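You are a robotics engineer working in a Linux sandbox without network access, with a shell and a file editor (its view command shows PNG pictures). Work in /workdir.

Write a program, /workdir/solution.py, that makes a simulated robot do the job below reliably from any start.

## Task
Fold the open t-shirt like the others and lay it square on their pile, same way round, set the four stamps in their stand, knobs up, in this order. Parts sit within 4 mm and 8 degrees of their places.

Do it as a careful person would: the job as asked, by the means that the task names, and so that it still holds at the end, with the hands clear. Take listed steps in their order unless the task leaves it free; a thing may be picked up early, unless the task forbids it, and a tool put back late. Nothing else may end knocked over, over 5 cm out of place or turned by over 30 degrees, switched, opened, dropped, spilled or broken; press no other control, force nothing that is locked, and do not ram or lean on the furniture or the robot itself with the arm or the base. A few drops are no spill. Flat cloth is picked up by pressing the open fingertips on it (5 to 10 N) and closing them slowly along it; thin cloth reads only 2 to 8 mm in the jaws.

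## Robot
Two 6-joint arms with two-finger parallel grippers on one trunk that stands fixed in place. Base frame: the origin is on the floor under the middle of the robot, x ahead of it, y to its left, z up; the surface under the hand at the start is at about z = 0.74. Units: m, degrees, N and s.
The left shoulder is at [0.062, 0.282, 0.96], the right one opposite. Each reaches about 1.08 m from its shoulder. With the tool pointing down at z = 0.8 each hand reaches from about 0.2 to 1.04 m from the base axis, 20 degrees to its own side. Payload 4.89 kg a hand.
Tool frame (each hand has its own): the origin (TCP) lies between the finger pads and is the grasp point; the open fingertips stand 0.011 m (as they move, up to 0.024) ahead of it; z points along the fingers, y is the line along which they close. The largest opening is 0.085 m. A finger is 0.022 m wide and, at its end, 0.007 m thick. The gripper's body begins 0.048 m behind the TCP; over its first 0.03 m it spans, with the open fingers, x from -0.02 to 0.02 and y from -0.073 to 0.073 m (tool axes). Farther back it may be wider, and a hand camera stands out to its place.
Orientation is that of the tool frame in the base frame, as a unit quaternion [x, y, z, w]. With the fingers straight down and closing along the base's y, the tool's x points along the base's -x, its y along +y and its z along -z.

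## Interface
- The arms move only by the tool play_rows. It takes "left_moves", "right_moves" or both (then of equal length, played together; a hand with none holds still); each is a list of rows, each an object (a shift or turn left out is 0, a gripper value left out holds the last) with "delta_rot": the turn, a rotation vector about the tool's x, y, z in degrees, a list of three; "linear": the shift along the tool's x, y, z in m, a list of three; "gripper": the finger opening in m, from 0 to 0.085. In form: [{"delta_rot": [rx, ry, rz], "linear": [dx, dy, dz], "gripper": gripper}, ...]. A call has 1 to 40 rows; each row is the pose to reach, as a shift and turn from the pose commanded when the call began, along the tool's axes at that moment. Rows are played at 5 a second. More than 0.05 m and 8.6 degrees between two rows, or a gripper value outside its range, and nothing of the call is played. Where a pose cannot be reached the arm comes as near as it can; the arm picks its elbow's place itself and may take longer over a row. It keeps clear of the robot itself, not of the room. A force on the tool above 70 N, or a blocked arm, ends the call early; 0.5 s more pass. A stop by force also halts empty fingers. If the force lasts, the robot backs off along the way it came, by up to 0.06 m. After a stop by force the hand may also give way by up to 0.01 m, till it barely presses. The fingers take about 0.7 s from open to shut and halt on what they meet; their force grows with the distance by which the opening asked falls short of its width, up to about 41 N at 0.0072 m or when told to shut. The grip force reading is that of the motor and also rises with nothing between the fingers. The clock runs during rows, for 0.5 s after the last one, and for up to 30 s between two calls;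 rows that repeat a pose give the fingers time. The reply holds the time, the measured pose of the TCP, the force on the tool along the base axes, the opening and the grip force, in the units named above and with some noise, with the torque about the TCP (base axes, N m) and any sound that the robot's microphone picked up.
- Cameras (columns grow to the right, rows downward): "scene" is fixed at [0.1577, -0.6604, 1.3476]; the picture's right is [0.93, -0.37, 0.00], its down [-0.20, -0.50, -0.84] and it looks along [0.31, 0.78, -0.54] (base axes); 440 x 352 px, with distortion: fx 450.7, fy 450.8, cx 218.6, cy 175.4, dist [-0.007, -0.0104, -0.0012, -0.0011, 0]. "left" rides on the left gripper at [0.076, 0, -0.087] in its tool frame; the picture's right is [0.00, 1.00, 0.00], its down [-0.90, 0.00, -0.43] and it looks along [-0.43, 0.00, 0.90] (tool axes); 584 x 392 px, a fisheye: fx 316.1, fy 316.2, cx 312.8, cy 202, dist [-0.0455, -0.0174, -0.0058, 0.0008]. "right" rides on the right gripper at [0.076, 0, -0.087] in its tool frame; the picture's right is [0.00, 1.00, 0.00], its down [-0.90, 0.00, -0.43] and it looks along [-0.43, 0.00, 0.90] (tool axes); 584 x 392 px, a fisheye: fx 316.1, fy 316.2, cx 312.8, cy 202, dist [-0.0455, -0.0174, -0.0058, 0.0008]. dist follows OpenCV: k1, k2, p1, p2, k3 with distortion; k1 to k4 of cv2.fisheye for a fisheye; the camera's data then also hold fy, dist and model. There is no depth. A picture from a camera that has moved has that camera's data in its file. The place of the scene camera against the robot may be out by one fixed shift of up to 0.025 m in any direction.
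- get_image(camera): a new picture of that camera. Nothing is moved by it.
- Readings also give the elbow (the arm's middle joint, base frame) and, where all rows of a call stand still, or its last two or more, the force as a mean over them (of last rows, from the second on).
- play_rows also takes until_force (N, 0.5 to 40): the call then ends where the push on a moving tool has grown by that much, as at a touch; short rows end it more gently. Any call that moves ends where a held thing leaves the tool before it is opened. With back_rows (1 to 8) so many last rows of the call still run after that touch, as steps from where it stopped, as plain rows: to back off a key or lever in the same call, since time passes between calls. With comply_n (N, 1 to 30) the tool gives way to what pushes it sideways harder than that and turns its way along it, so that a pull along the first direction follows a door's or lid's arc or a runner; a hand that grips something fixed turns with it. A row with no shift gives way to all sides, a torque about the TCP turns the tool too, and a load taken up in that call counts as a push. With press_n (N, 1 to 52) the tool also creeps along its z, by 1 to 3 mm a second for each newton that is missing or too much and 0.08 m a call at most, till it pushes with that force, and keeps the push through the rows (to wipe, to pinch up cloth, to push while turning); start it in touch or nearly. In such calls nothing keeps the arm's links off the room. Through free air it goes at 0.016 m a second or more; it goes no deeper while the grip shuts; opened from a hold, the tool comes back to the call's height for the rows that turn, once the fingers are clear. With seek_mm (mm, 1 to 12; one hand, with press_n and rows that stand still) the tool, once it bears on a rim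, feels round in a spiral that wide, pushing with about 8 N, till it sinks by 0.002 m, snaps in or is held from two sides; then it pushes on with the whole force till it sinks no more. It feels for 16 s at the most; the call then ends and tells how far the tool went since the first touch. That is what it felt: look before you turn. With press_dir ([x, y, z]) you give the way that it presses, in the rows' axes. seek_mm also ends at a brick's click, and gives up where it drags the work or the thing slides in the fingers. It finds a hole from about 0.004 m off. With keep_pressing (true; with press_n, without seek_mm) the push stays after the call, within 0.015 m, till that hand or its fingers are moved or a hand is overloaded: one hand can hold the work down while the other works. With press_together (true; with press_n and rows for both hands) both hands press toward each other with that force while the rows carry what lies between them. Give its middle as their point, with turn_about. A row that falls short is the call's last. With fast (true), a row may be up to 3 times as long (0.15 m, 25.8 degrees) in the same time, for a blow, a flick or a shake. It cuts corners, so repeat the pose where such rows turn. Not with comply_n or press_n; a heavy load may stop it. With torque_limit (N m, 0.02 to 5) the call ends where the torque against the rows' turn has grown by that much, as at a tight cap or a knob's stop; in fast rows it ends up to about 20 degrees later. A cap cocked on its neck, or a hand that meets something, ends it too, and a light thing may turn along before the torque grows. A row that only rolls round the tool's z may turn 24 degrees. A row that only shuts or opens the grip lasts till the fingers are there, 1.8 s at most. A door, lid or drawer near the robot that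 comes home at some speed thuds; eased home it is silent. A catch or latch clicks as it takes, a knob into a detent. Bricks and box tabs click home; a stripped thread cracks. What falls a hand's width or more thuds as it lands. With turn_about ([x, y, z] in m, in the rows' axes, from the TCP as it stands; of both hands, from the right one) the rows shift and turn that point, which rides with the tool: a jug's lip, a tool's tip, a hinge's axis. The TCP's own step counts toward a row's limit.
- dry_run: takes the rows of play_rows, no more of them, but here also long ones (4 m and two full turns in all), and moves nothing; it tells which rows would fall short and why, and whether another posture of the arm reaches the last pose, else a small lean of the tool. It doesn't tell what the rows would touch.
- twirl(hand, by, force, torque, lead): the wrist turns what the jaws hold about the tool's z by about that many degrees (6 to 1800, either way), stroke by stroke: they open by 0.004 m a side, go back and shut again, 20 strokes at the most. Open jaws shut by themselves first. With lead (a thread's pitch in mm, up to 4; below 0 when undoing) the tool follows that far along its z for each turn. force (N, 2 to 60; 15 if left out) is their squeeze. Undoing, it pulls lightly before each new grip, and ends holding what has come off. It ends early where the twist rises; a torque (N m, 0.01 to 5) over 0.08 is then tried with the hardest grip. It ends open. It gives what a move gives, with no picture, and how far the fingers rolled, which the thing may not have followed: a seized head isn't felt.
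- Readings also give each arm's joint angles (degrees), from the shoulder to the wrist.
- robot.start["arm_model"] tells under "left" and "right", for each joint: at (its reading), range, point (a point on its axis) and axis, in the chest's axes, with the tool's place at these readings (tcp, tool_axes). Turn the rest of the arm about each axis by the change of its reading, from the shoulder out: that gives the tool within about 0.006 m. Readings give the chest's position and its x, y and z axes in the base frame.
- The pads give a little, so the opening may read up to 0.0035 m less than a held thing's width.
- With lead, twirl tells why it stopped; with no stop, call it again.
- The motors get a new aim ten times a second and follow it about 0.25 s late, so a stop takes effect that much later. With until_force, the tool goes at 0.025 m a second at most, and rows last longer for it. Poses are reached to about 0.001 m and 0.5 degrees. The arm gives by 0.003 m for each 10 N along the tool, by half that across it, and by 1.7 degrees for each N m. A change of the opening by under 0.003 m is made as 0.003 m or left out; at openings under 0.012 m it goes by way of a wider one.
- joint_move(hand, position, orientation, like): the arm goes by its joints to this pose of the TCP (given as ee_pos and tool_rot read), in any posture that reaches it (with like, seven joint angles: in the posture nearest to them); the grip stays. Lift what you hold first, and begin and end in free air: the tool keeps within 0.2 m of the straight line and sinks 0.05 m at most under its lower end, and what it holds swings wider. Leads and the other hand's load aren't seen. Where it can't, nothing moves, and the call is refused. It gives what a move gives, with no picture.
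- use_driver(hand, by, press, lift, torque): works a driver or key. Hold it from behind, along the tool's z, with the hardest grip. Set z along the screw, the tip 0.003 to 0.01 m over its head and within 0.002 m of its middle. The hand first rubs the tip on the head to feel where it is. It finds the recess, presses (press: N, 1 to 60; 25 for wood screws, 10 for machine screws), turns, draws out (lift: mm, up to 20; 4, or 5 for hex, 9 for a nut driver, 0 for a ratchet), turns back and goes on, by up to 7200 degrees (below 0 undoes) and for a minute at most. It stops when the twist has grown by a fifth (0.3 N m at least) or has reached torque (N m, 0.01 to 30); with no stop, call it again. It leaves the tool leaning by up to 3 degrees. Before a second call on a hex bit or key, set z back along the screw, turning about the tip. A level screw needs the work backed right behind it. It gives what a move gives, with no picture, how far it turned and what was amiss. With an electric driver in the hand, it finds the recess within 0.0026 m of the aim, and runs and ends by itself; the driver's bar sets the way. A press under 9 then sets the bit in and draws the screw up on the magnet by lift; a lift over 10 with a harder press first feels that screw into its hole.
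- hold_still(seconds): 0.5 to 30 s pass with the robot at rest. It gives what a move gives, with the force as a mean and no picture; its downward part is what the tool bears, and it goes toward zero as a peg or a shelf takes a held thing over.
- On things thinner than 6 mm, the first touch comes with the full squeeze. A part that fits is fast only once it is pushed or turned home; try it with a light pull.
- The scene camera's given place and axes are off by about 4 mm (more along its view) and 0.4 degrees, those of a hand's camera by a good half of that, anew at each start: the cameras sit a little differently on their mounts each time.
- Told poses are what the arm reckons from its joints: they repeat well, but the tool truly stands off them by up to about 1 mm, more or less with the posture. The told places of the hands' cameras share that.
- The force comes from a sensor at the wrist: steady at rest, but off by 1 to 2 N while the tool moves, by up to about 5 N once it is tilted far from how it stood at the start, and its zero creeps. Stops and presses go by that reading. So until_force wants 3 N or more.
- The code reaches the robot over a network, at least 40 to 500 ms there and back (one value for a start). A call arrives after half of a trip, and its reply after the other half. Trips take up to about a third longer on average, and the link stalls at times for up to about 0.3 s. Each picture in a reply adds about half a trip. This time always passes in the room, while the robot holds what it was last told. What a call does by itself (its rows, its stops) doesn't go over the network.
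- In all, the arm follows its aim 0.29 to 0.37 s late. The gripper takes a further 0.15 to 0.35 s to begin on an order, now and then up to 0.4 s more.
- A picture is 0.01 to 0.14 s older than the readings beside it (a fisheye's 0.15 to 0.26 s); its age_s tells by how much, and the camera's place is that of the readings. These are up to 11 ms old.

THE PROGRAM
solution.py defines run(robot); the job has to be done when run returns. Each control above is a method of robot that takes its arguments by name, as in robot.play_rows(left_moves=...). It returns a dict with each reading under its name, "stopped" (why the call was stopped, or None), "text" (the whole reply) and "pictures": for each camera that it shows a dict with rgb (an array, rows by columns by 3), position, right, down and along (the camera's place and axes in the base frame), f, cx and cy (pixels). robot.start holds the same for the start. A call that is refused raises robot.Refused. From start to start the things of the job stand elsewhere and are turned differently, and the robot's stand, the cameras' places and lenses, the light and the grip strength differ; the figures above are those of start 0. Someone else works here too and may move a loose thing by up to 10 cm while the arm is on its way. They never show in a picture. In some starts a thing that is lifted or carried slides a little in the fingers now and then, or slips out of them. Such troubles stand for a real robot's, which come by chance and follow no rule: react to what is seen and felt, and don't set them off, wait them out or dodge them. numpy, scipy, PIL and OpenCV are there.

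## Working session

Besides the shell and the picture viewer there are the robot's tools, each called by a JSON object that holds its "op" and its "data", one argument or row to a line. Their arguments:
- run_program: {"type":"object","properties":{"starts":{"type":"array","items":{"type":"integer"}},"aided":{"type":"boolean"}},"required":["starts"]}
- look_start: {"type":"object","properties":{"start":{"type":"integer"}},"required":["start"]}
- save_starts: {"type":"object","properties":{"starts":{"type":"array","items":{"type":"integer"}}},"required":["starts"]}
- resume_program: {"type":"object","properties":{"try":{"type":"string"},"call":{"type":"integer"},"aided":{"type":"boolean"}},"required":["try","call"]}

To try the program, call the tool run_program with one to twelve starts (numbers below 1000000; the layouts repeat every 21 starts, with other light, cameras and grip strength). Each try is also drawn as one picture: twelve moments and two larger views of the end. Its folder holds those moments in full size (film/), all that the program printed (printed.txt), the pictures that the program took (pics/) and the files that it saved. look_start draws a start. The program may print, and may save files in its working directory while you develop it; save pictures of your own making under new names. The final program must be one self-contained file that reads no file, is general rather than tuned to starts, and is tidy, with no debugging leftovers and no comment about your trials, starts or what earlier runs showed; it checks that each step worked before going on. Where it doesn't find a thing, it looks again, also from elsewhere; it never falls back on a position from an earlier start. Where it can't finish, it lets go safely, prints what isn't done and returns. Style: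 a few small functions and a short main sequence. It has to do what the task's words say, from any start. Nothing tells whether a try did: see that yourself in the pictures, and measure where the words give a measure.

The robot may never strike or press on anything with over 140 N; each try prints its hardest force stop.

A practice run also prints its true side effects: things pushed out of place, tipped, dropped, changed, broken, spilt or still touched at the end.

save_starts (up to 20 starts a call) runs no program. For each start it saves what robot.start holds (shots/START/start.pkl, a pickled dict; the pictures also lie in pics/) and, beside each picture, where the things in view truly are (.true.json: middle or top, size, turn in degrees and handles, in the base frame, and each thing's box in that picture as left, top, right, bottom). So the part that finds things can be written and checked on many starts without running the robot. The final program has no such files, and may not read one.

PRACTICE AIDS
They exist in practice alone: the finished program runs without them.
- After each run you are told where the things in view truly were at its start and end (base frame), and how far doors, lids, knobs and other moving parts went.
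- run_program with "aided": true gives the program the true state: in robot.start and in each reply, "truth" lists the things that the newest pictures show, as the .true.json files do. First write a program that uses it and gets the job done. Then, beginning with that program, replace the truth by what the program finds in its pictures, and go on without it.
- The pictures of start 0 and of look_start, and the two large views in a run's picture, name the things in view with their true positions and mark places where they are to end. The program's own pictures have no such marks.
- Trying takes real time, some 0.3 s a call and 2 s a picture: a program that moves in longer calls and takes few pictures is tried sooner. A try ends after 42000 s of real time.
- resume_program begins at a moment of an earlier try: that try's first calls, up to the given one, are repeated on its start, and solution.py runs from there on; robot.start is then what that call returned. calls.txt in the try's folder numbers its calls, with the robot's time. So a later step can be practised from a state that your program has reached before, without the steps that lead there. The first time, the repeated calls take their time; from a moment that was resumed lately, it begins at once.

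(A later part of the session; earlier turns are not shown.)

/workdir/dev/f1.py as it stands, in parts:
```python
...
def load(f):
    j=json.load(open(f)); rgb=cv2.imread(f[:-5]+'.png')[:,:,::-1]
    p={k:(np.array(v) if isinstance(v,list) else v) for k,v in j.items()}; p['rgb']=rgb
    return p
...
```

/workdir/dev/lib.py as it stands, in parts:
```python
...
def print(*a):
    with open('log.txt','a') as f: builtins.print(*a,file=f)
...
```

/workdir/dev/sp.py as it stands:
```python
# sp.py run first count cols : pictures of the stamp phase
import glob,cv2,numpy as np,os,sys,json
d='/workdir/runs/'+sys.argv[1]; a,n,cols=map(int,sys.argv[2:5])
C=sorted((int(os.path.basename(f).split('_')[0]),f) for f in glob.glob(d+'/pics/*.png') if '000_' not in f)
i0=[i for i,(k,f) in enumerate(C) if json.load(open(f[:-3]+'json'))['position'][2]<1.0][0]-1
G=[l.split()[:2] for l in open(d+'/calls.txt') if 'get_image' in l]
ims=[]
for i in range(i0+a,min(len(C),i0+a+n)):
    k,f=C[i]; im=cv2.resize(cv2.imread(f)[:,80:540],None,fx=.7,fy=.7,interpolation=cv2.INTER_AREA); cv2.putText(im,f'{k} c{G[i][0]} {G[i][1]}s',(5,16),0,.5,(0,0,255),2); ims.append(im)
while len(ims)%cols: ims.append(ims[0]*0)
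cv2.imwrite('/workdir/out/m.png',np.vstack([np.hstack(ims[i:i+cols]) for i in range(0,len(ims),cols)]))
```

View /workdir/out/m.png

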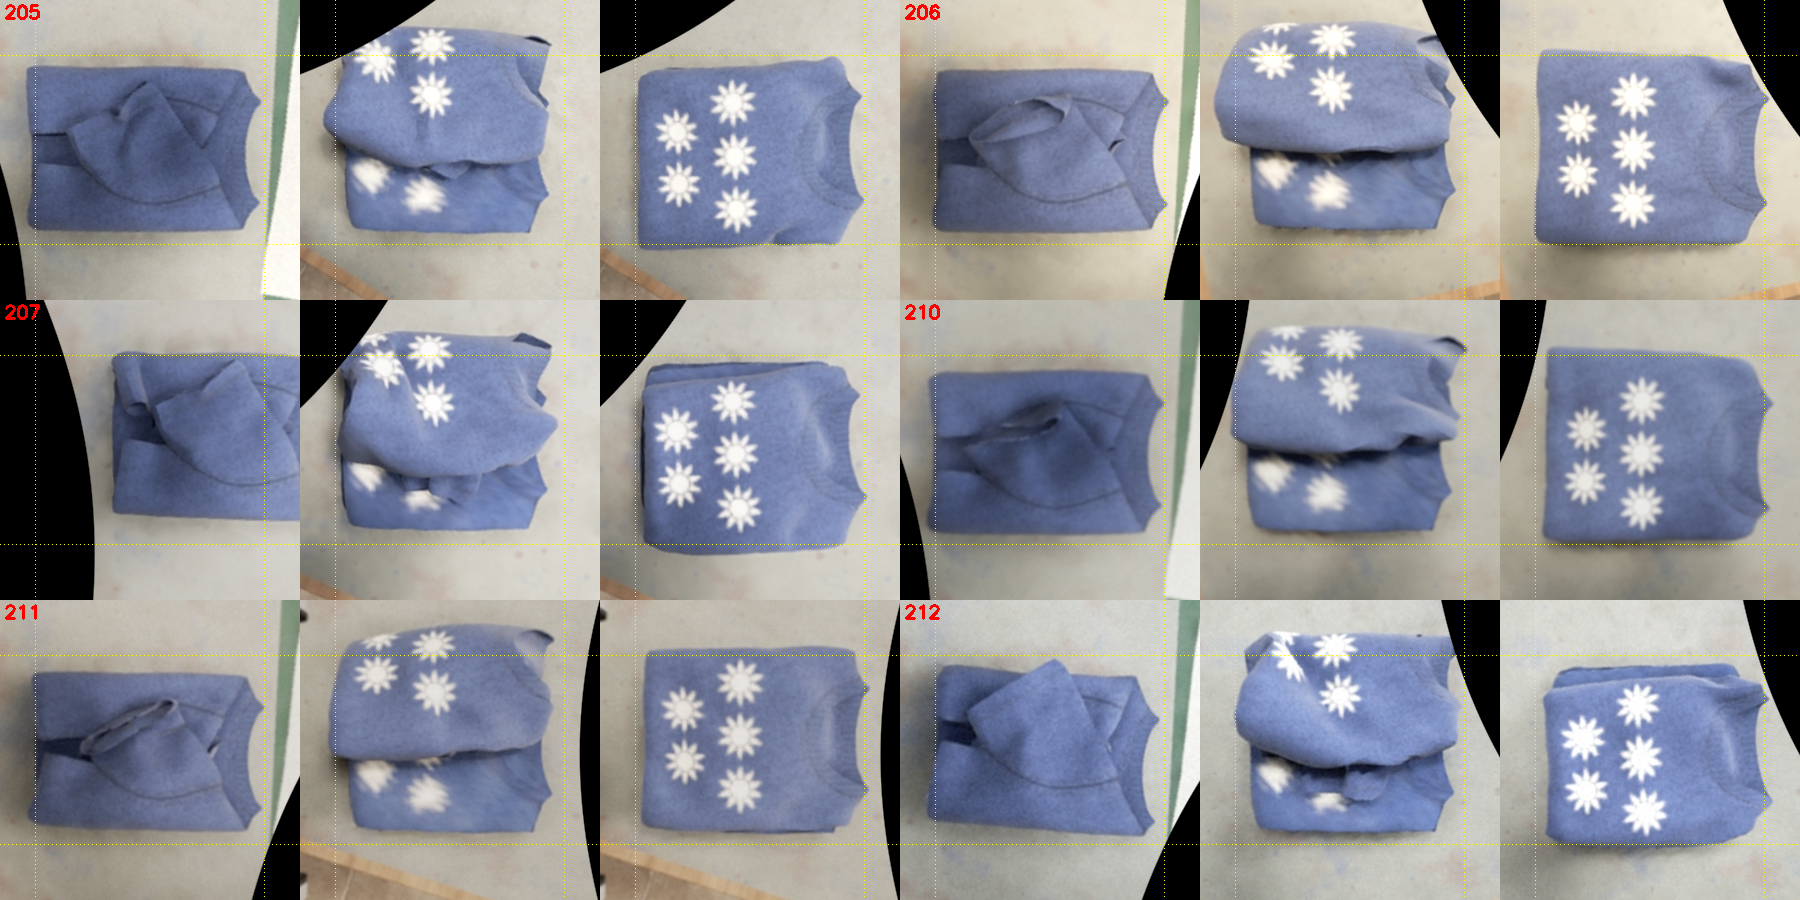

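```bash
cd /workdir; cat dev/wd.py; python3 dev/wd.py 056 200 202 212; for s in 199 200 201 202 203 204 205 206 207 210 211 212; do echo -n "$s pics $(grep -c get_image runs/056_start$s/calls.txt) dry $(grep -c dry_run runs/056_start$s/calls.txt) play $(grep -c play_rows runs/056_start$s/calls.txt)"; echo; done; ls runs/056_start203; tail -3 runs/056_start203/calls.txt
```

```text
# wd.py batch starts : side-edge profiles of the bare pile and of the finished shirt, large
import sys,glob,json,os,cv2,numpy as np
src=open('/workdir/dev/fv.py').read().split('tiles=[]')[0]; os.environ['RES']='.0006'; exec(src)
tiles=[]
for s in sys.argv[2:]:
    x,y,yaw=P[str(int(s)%21)]; pile=Frame((x,y),yaw+90); d=f'/workdir/runs/{sys.argv[1]}_start{s}'
    C=[(int(os.path.basename(f).split('_')[0]),json.load(open(f))['position'],f) for f in glob.glob(d+'/pics/*.json') if '000_' not in f]; C.sort()
    near=[i for i,c in enumerate(C) if np.linalg.norm(np.array(c[1][:2])-pile.origin)<.13 and c[1][2]>1.0]
    seq=[near[-1]]
    while seq[0]-1 in near: seq.insert(0,seq[0]-1)
    bare=load(C[[i for i in near if i<seq[0]][-1]][2]); fin=load(C[seq[-1]][2])
    g=grid(.16,.001); m=cloth(*colours(balanced(bare),pile.at(g),.771))>0; _,pa=cv2.connectedComponents(m.astype(np.uint8)); p=g[pa==pa[160,160]]
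    print(s,'bare pile at z .771: u %d..%d v %d..%d'%tuple(1000*np.r_[p[:,0].min(),p[:,0].max(),p[:,1].min(),p[:,1].max()]),'cam',pile.local(bare['position'][:2]).round(3),pile.local(fin['position'][:2]).round(3),round(fin['position'][2],3))
    im=np.hstack([view(bare,pile,.771,.135),view(fin,pile,.794,.135)]); cv2.putText(im,s,(4,18),0,.6,(255,0,0),2); tiles.append(im)
while len(tiles)%2: tiles.append(tiles[0]*0)
cv2.imwrite('/workdir/out/m.png',np.vstack([np.hstack(tiles[i:i+2]) for i in range(0,len(tiles),2)])[...,::-1])
200 bare pile at z .771: u -117..102 v -89..94 cam [-0.009  0.002] [-0.009  0.001] 1.121
202 bare pile at z .771: u -111..109 v -94..88 cam [-0.005 -0.004] [-0.004 -0.004] 1.119
212 bare pile at z .771: u -108..110 v -89..92 cam [0.    0.001] [0.    0.002] 1.12
199 pics 34 dry 124 play 175
200 pics 34 dry 84 play 180
201 pics 34 dry 110 play 180
202 pics 32 dry 102 play 193
203 pics 40 dry 110 play 252
204 pics 37 dry 88 play 192
205 pics 32 dry 81 play 171
206 pics 33 dry 141 play 173
207 pics 37 dry 235 play 331
210 pics 33 dry 83 play 178
211 pics 33 dry 91 play 173
212 pics 32 dry 98 play 183
calls.txt
film
film.png
pics
printed.txt
solution.py
400 619.1 s play_rows
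401 619.5 s get_image
402 623.8 s play_rows
```

View /workdir/out/m.png

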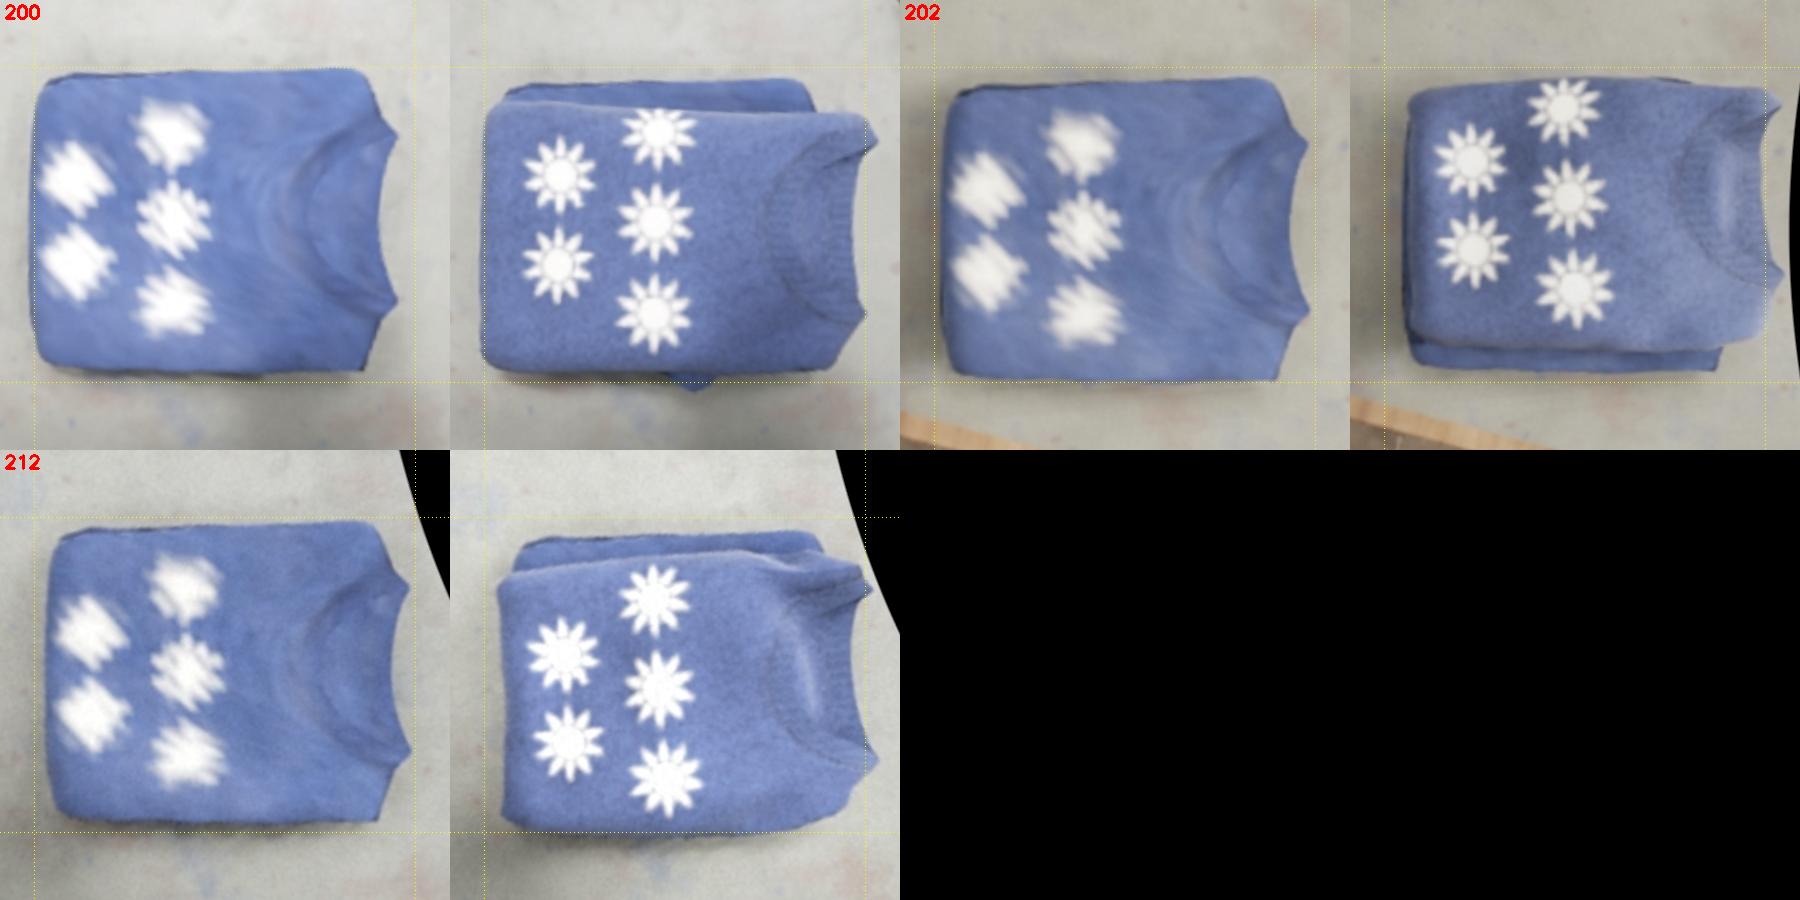

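```bash
cd /workdir; python3 dev/sp.py 056_start203 0 28 7; cp out/m.png out/a203.png; python3 dev/sp.py 056_start207 0 28 7; cp out/m.png out/a207.png; python3 dev/sp.py 056_start204 0 28 7; cp out/m.png out/a204.png; for s in 203 204 207 199; do grep get_image runs/056_start$s/calls.txt | awk '{printf "%s ",$1}'; echo; done
```

```text
5 9 13 18 36 40 51 55 66 70 74 82 106 138 179 184 188 192 196 200 211 215 224 234 241 250 260 264 273 283 287 293 302 311 316 320 335 342 351 401 
5 9 13 17 21 37 41 52 56 67 71 75 83 107 139 180 185 189 193 197 201 210 220 224 233 243 247 251 260 270 274 278 289 293 297 306 316 
5 10 15 19 59 66 80 86 100 105 110 120 158 255 297 304 308 312 318 322 334 410 414 424 436 440 444 454 543 547 551 561 573 577 581 590 602 
5 9 13 17 23 42 46 57 61 72 76 80 88 112 167 208 213 217 221 225 229 238 248 253 262 272 279 288 298 302 308 313 322 332 
```

View /workdir/out/a203.png

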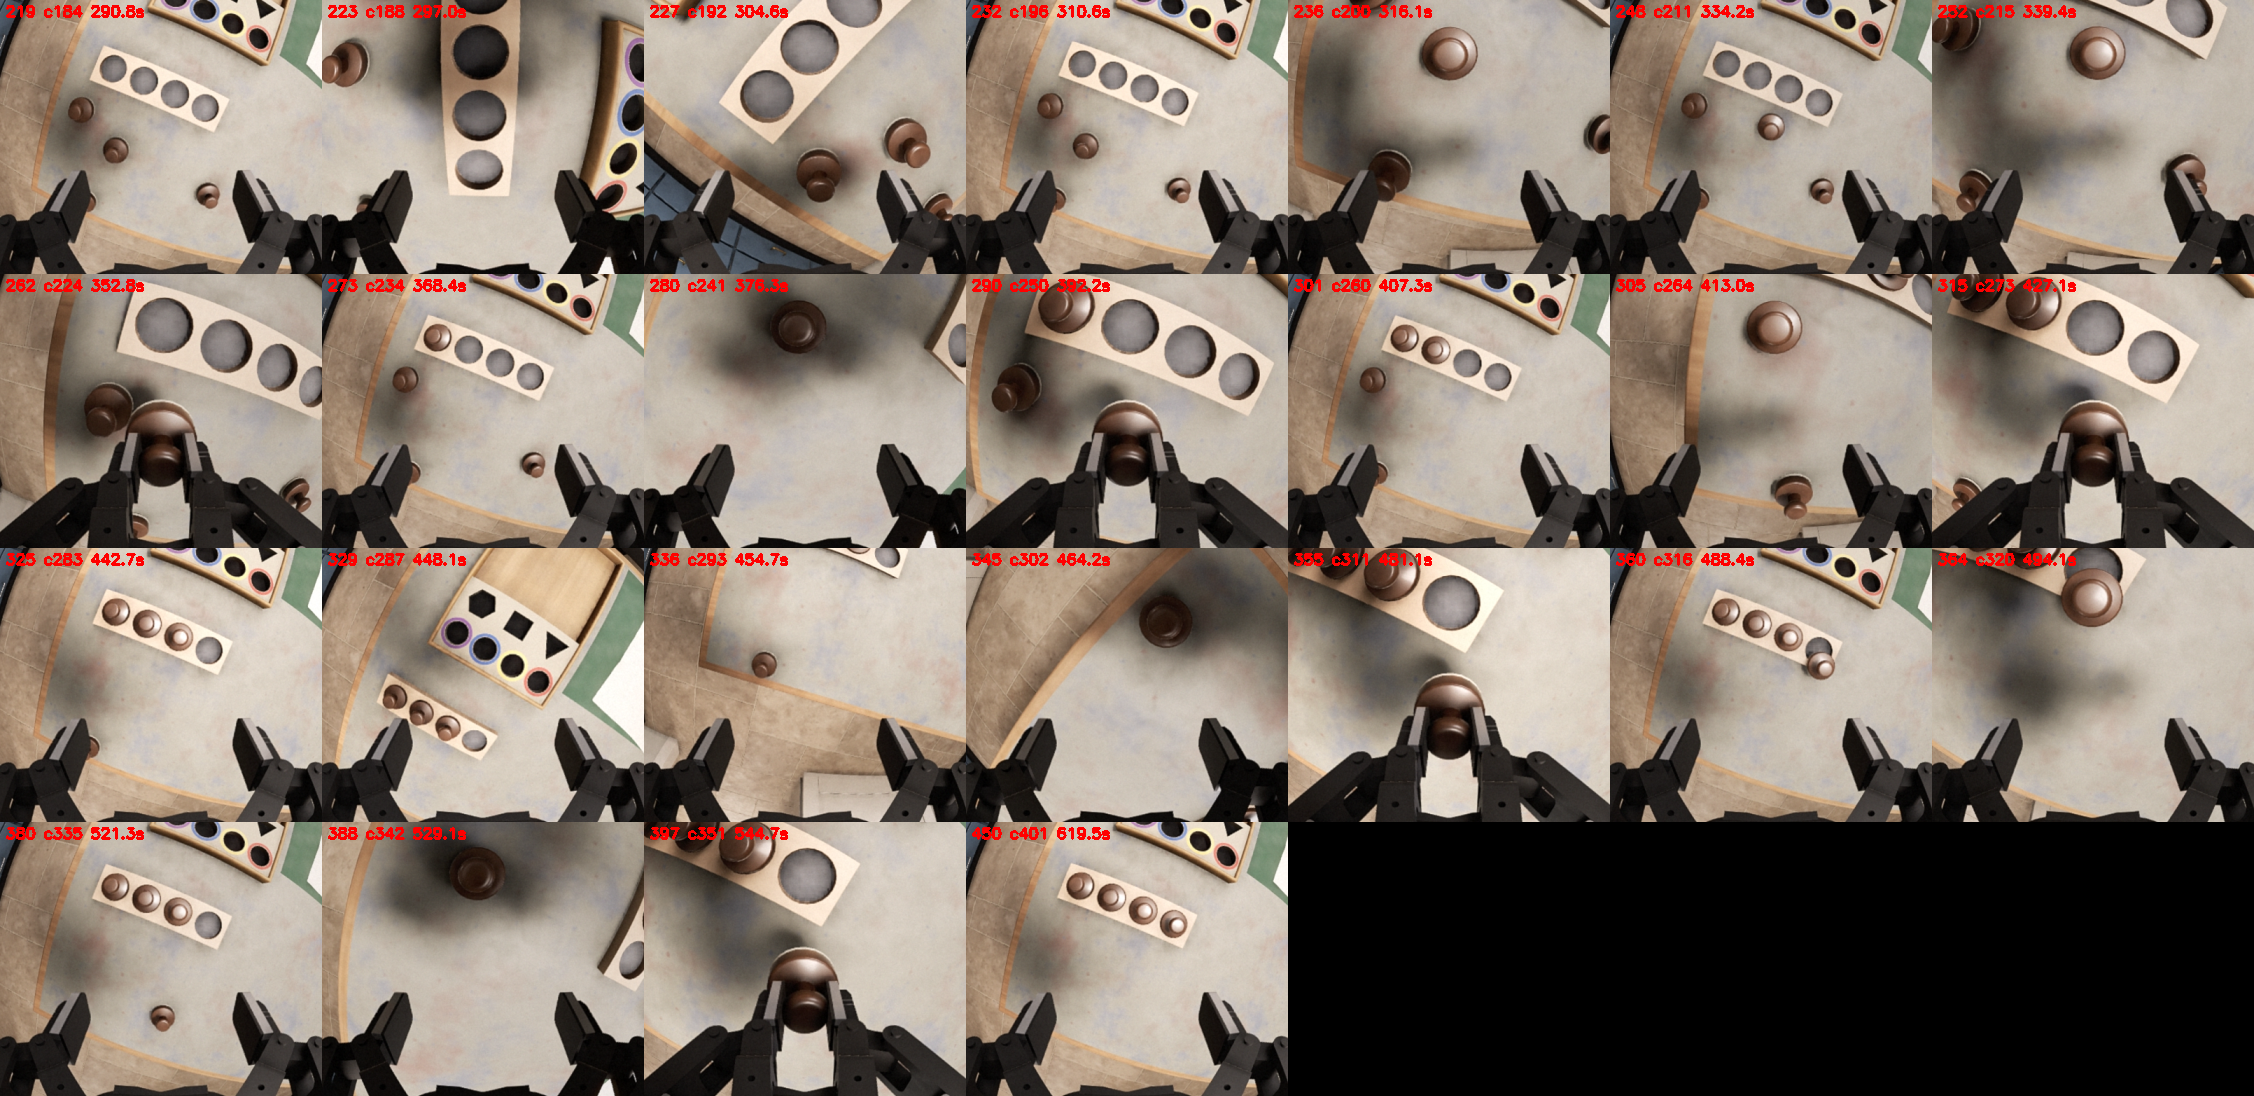

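View /workdir/out/a207.png

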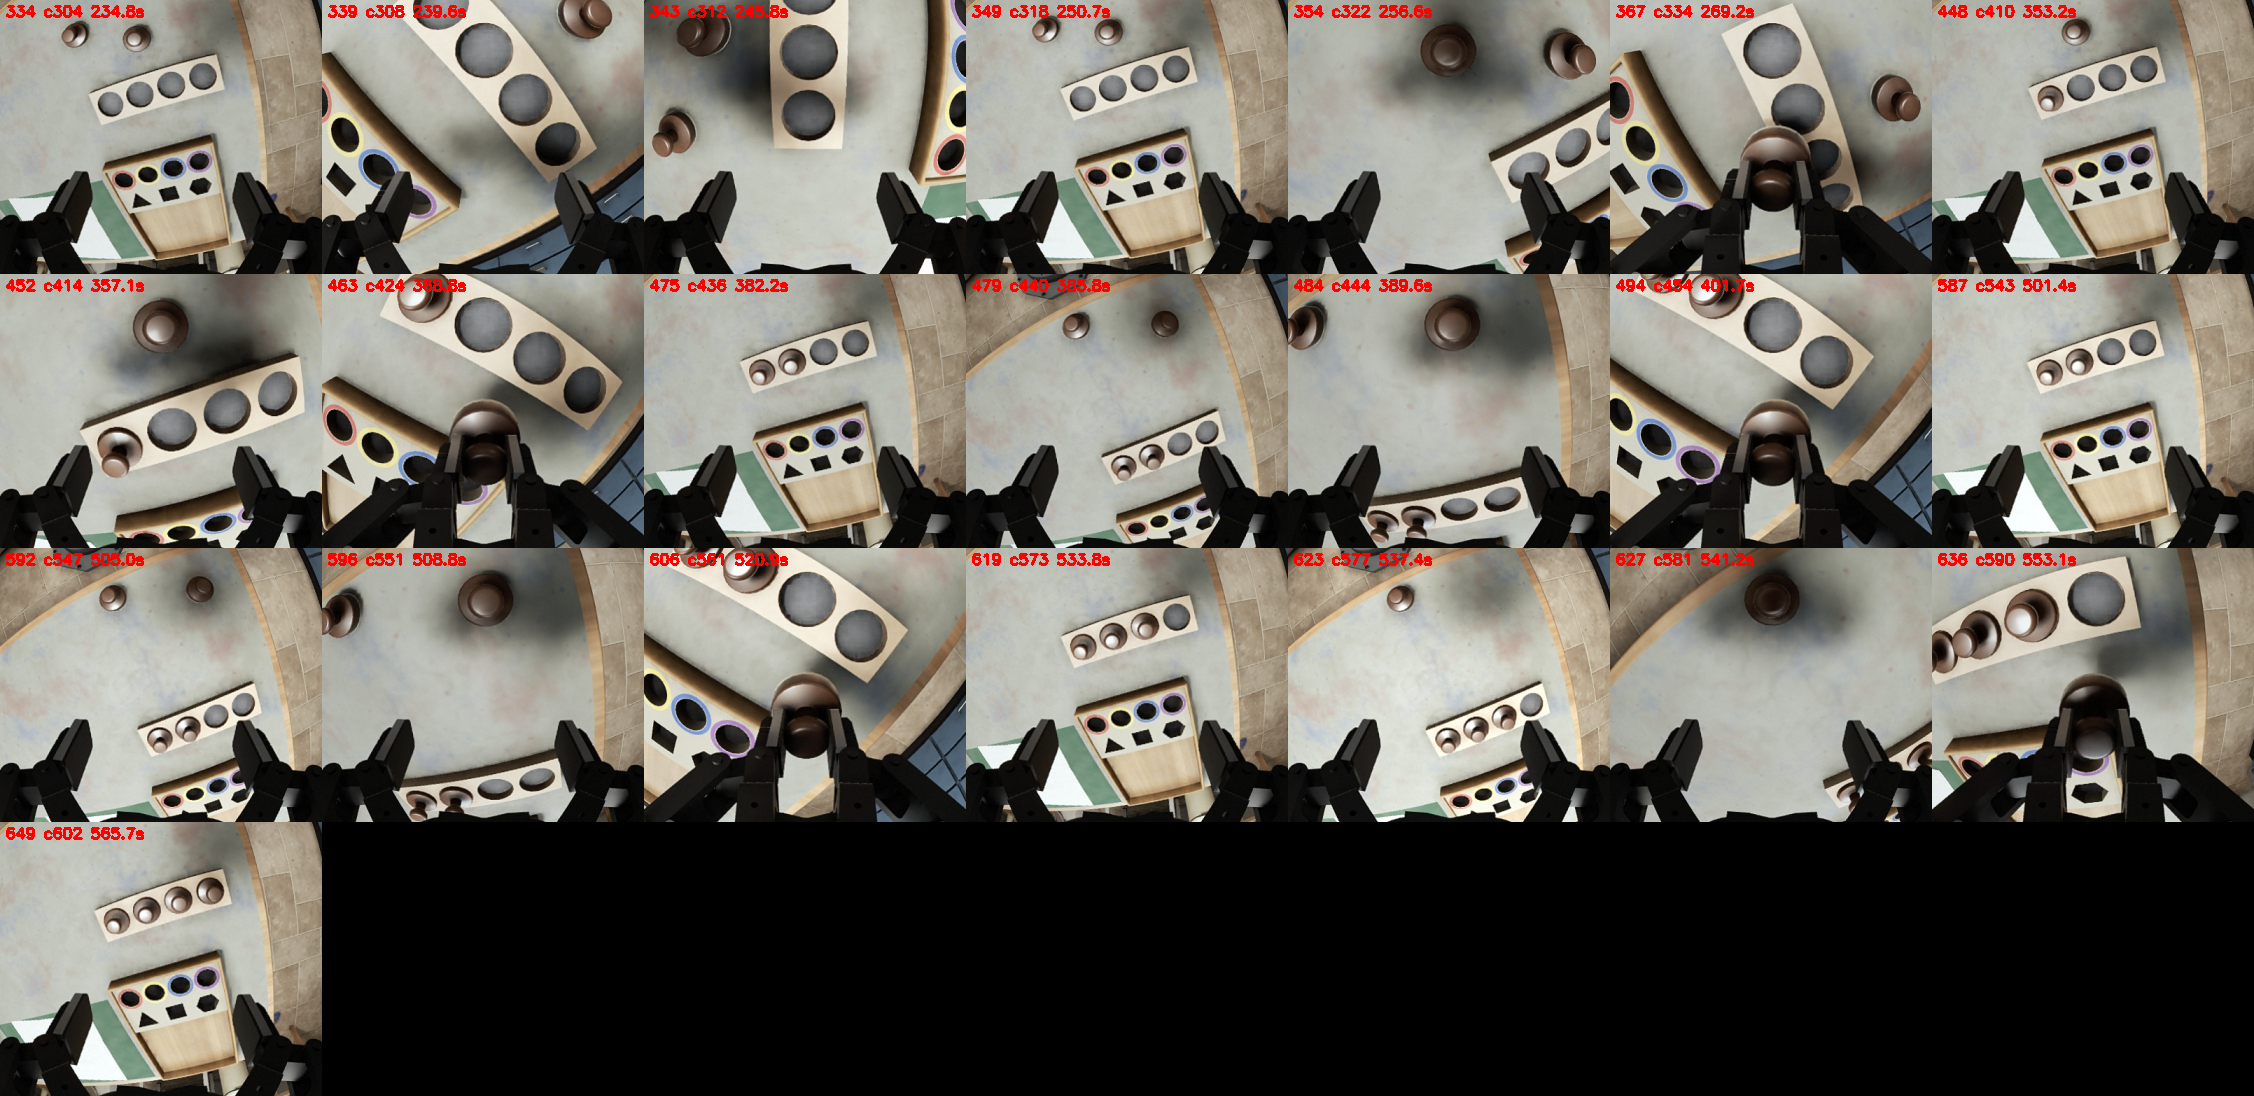

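```bash
cd /workdir; python3 - <<'E'
import glob,json,os,numpy as np
for s in (199,200,201,202,203,204,205,206,207,210,211,212):
    d=f'runs/056_start{s}'
    C=sorted((int(os.path.basename(f).split('_')[0]),json.load(open(f))['position']) for f in glob.glob(d+'/pics/*.json') if '000_' not in f)
    G=[int(l.split()[0]) for l in open(d+'/calls.txt') if 'get_image' in l]
    i0=[i for i,c in enumerate(C) if c[1][2]<1.0][0]
    print(s,'shirt looks',i0-1,'|',' '.join(('O' if c[1][2]>1 else 'c')+str(G[i+i0+1]-G[i+i0] if i+i0+1<len(G) else '') for i,c in enumerate(C[i0:])))
E
```

```text
199 shirt looks 16 | c4 c4 O4 c9 c10 O5 c9 c10 O7 c9 c10 O4 O6 O5 c9 c10 O
200 shirt looks 15 | c4 c4 O4 c9 c10 O4 O4 c9 c10 O4 O4 c9 c10 O4 O4 c9 c10 O
201 shirt looks 16 | c4 c4 O5 c9 c10 O5 c9 c10 O4 c9 c10 O4 O6 O4 c9 c10 O
202 shirt looks 16 | c4 c4 O5 c9 c10 O7 c9 c10 O4 c9 c10 O4 c9 c10 O
203 shirt looks 15 | c4 c4 O4 c11 O4 c9 c10 O7 c9 c10 O4 c9 c10 O4 O6 O9 c9 c5 O4 c15 O7 c9 c50 O
204 shirt looks 16 | c4 c4 O4 c9 c10 O4 c9 c10 O4 O4 c9 c10 O4 O4 c11 O4 O4 c9 c10 O
205 shirt looks 15 | c4 c4 O4 c9 c10 O4 c9 c10 O4 c9 c10 O4 O4 c9 c10 O
206 shirt looks 15 | c4 c4 O7 c9 c10 O9 c11 c10 O7 c9 c10 O4 O6 O7 c9 c10 O
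207 shirt looks 15 | c4 c6 O4 c12 c76 O4 c10 c12 O4 O4 c10 c89 O4 O4 c10 c12 O4 O4 c9 c12 O
210 shirt looks 15 | c4 c4 O4 c9 c10 O4 c9 c10 O4 O4 c9 c10 O4 O4 c9 c10 O
211 shirt looks 15 | c4 c4 O4 c9 c10 O5 c9 c10 O5 c9 c10 O4 O6 O5 c9 c10 O
212 shirt looks 16 | c4 c4 O4 c9 c10 O4 c9 c10 O9 c10 c10 O4 c9 c10 O
```

View /workdir/out/a204.png

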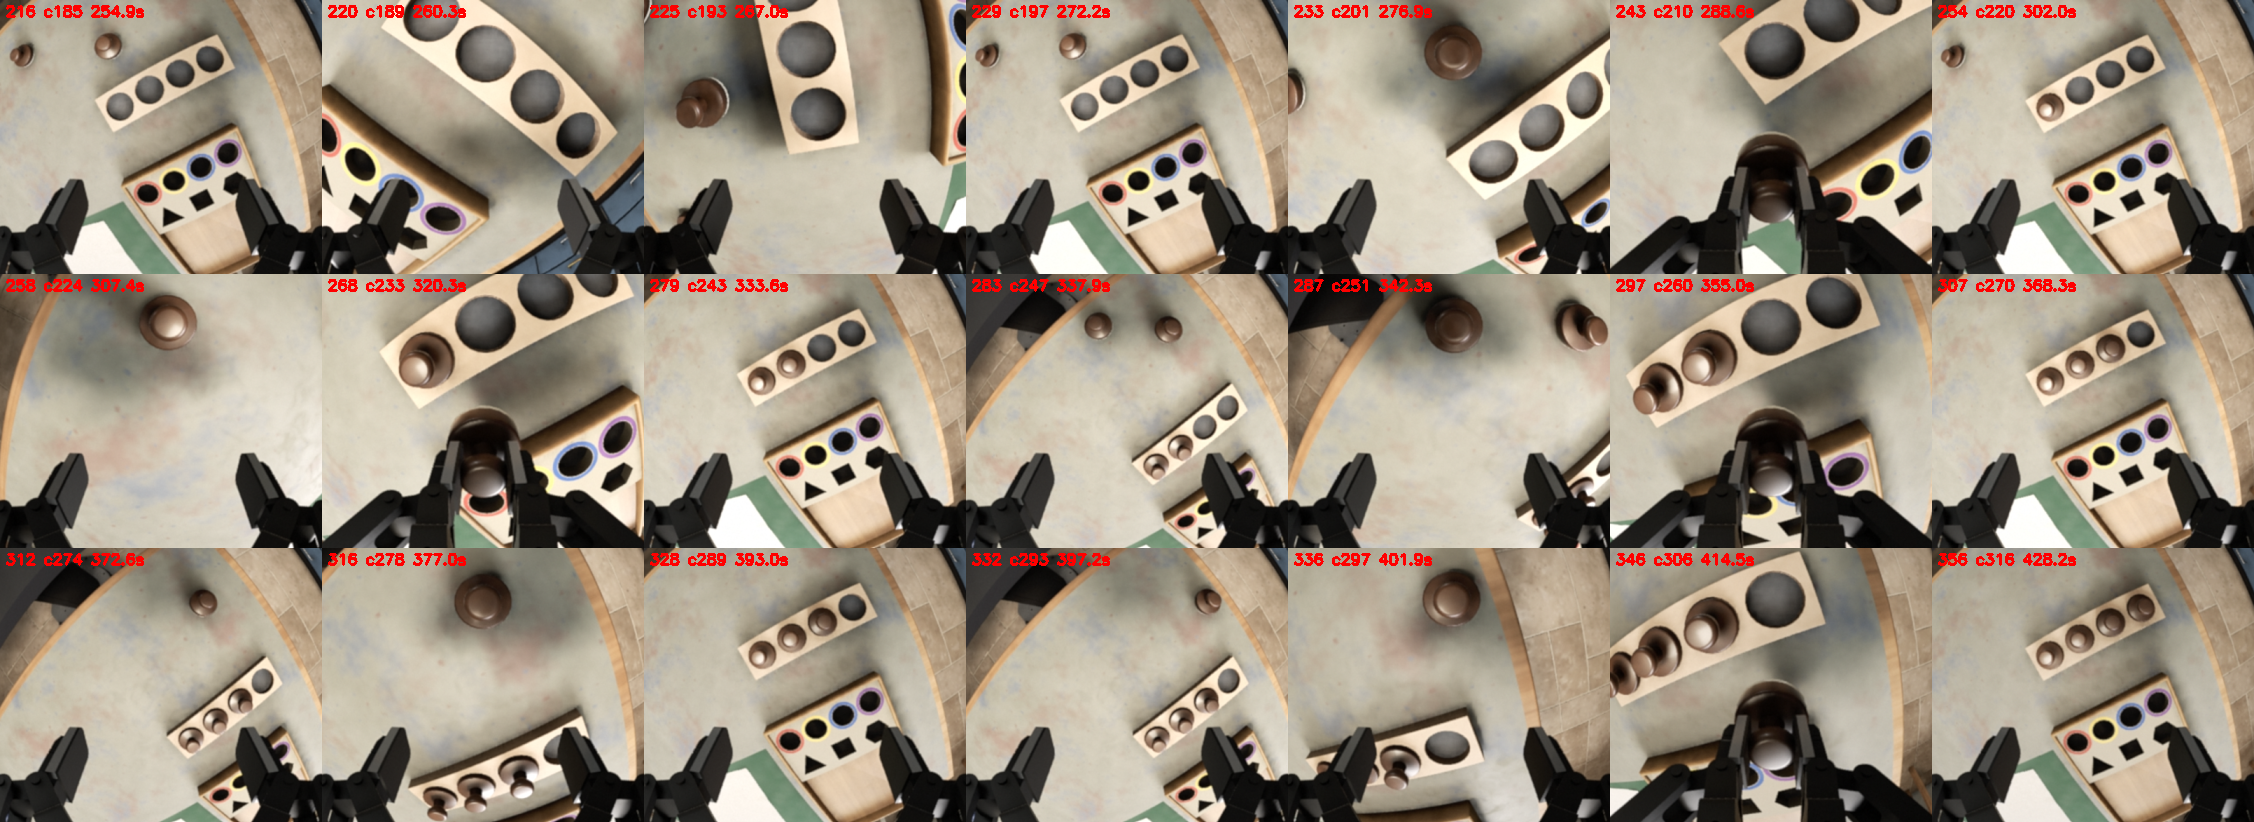

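```bash
cd /workdir; cmp solution.py dev/final.py && echo same
```

```text
same
```

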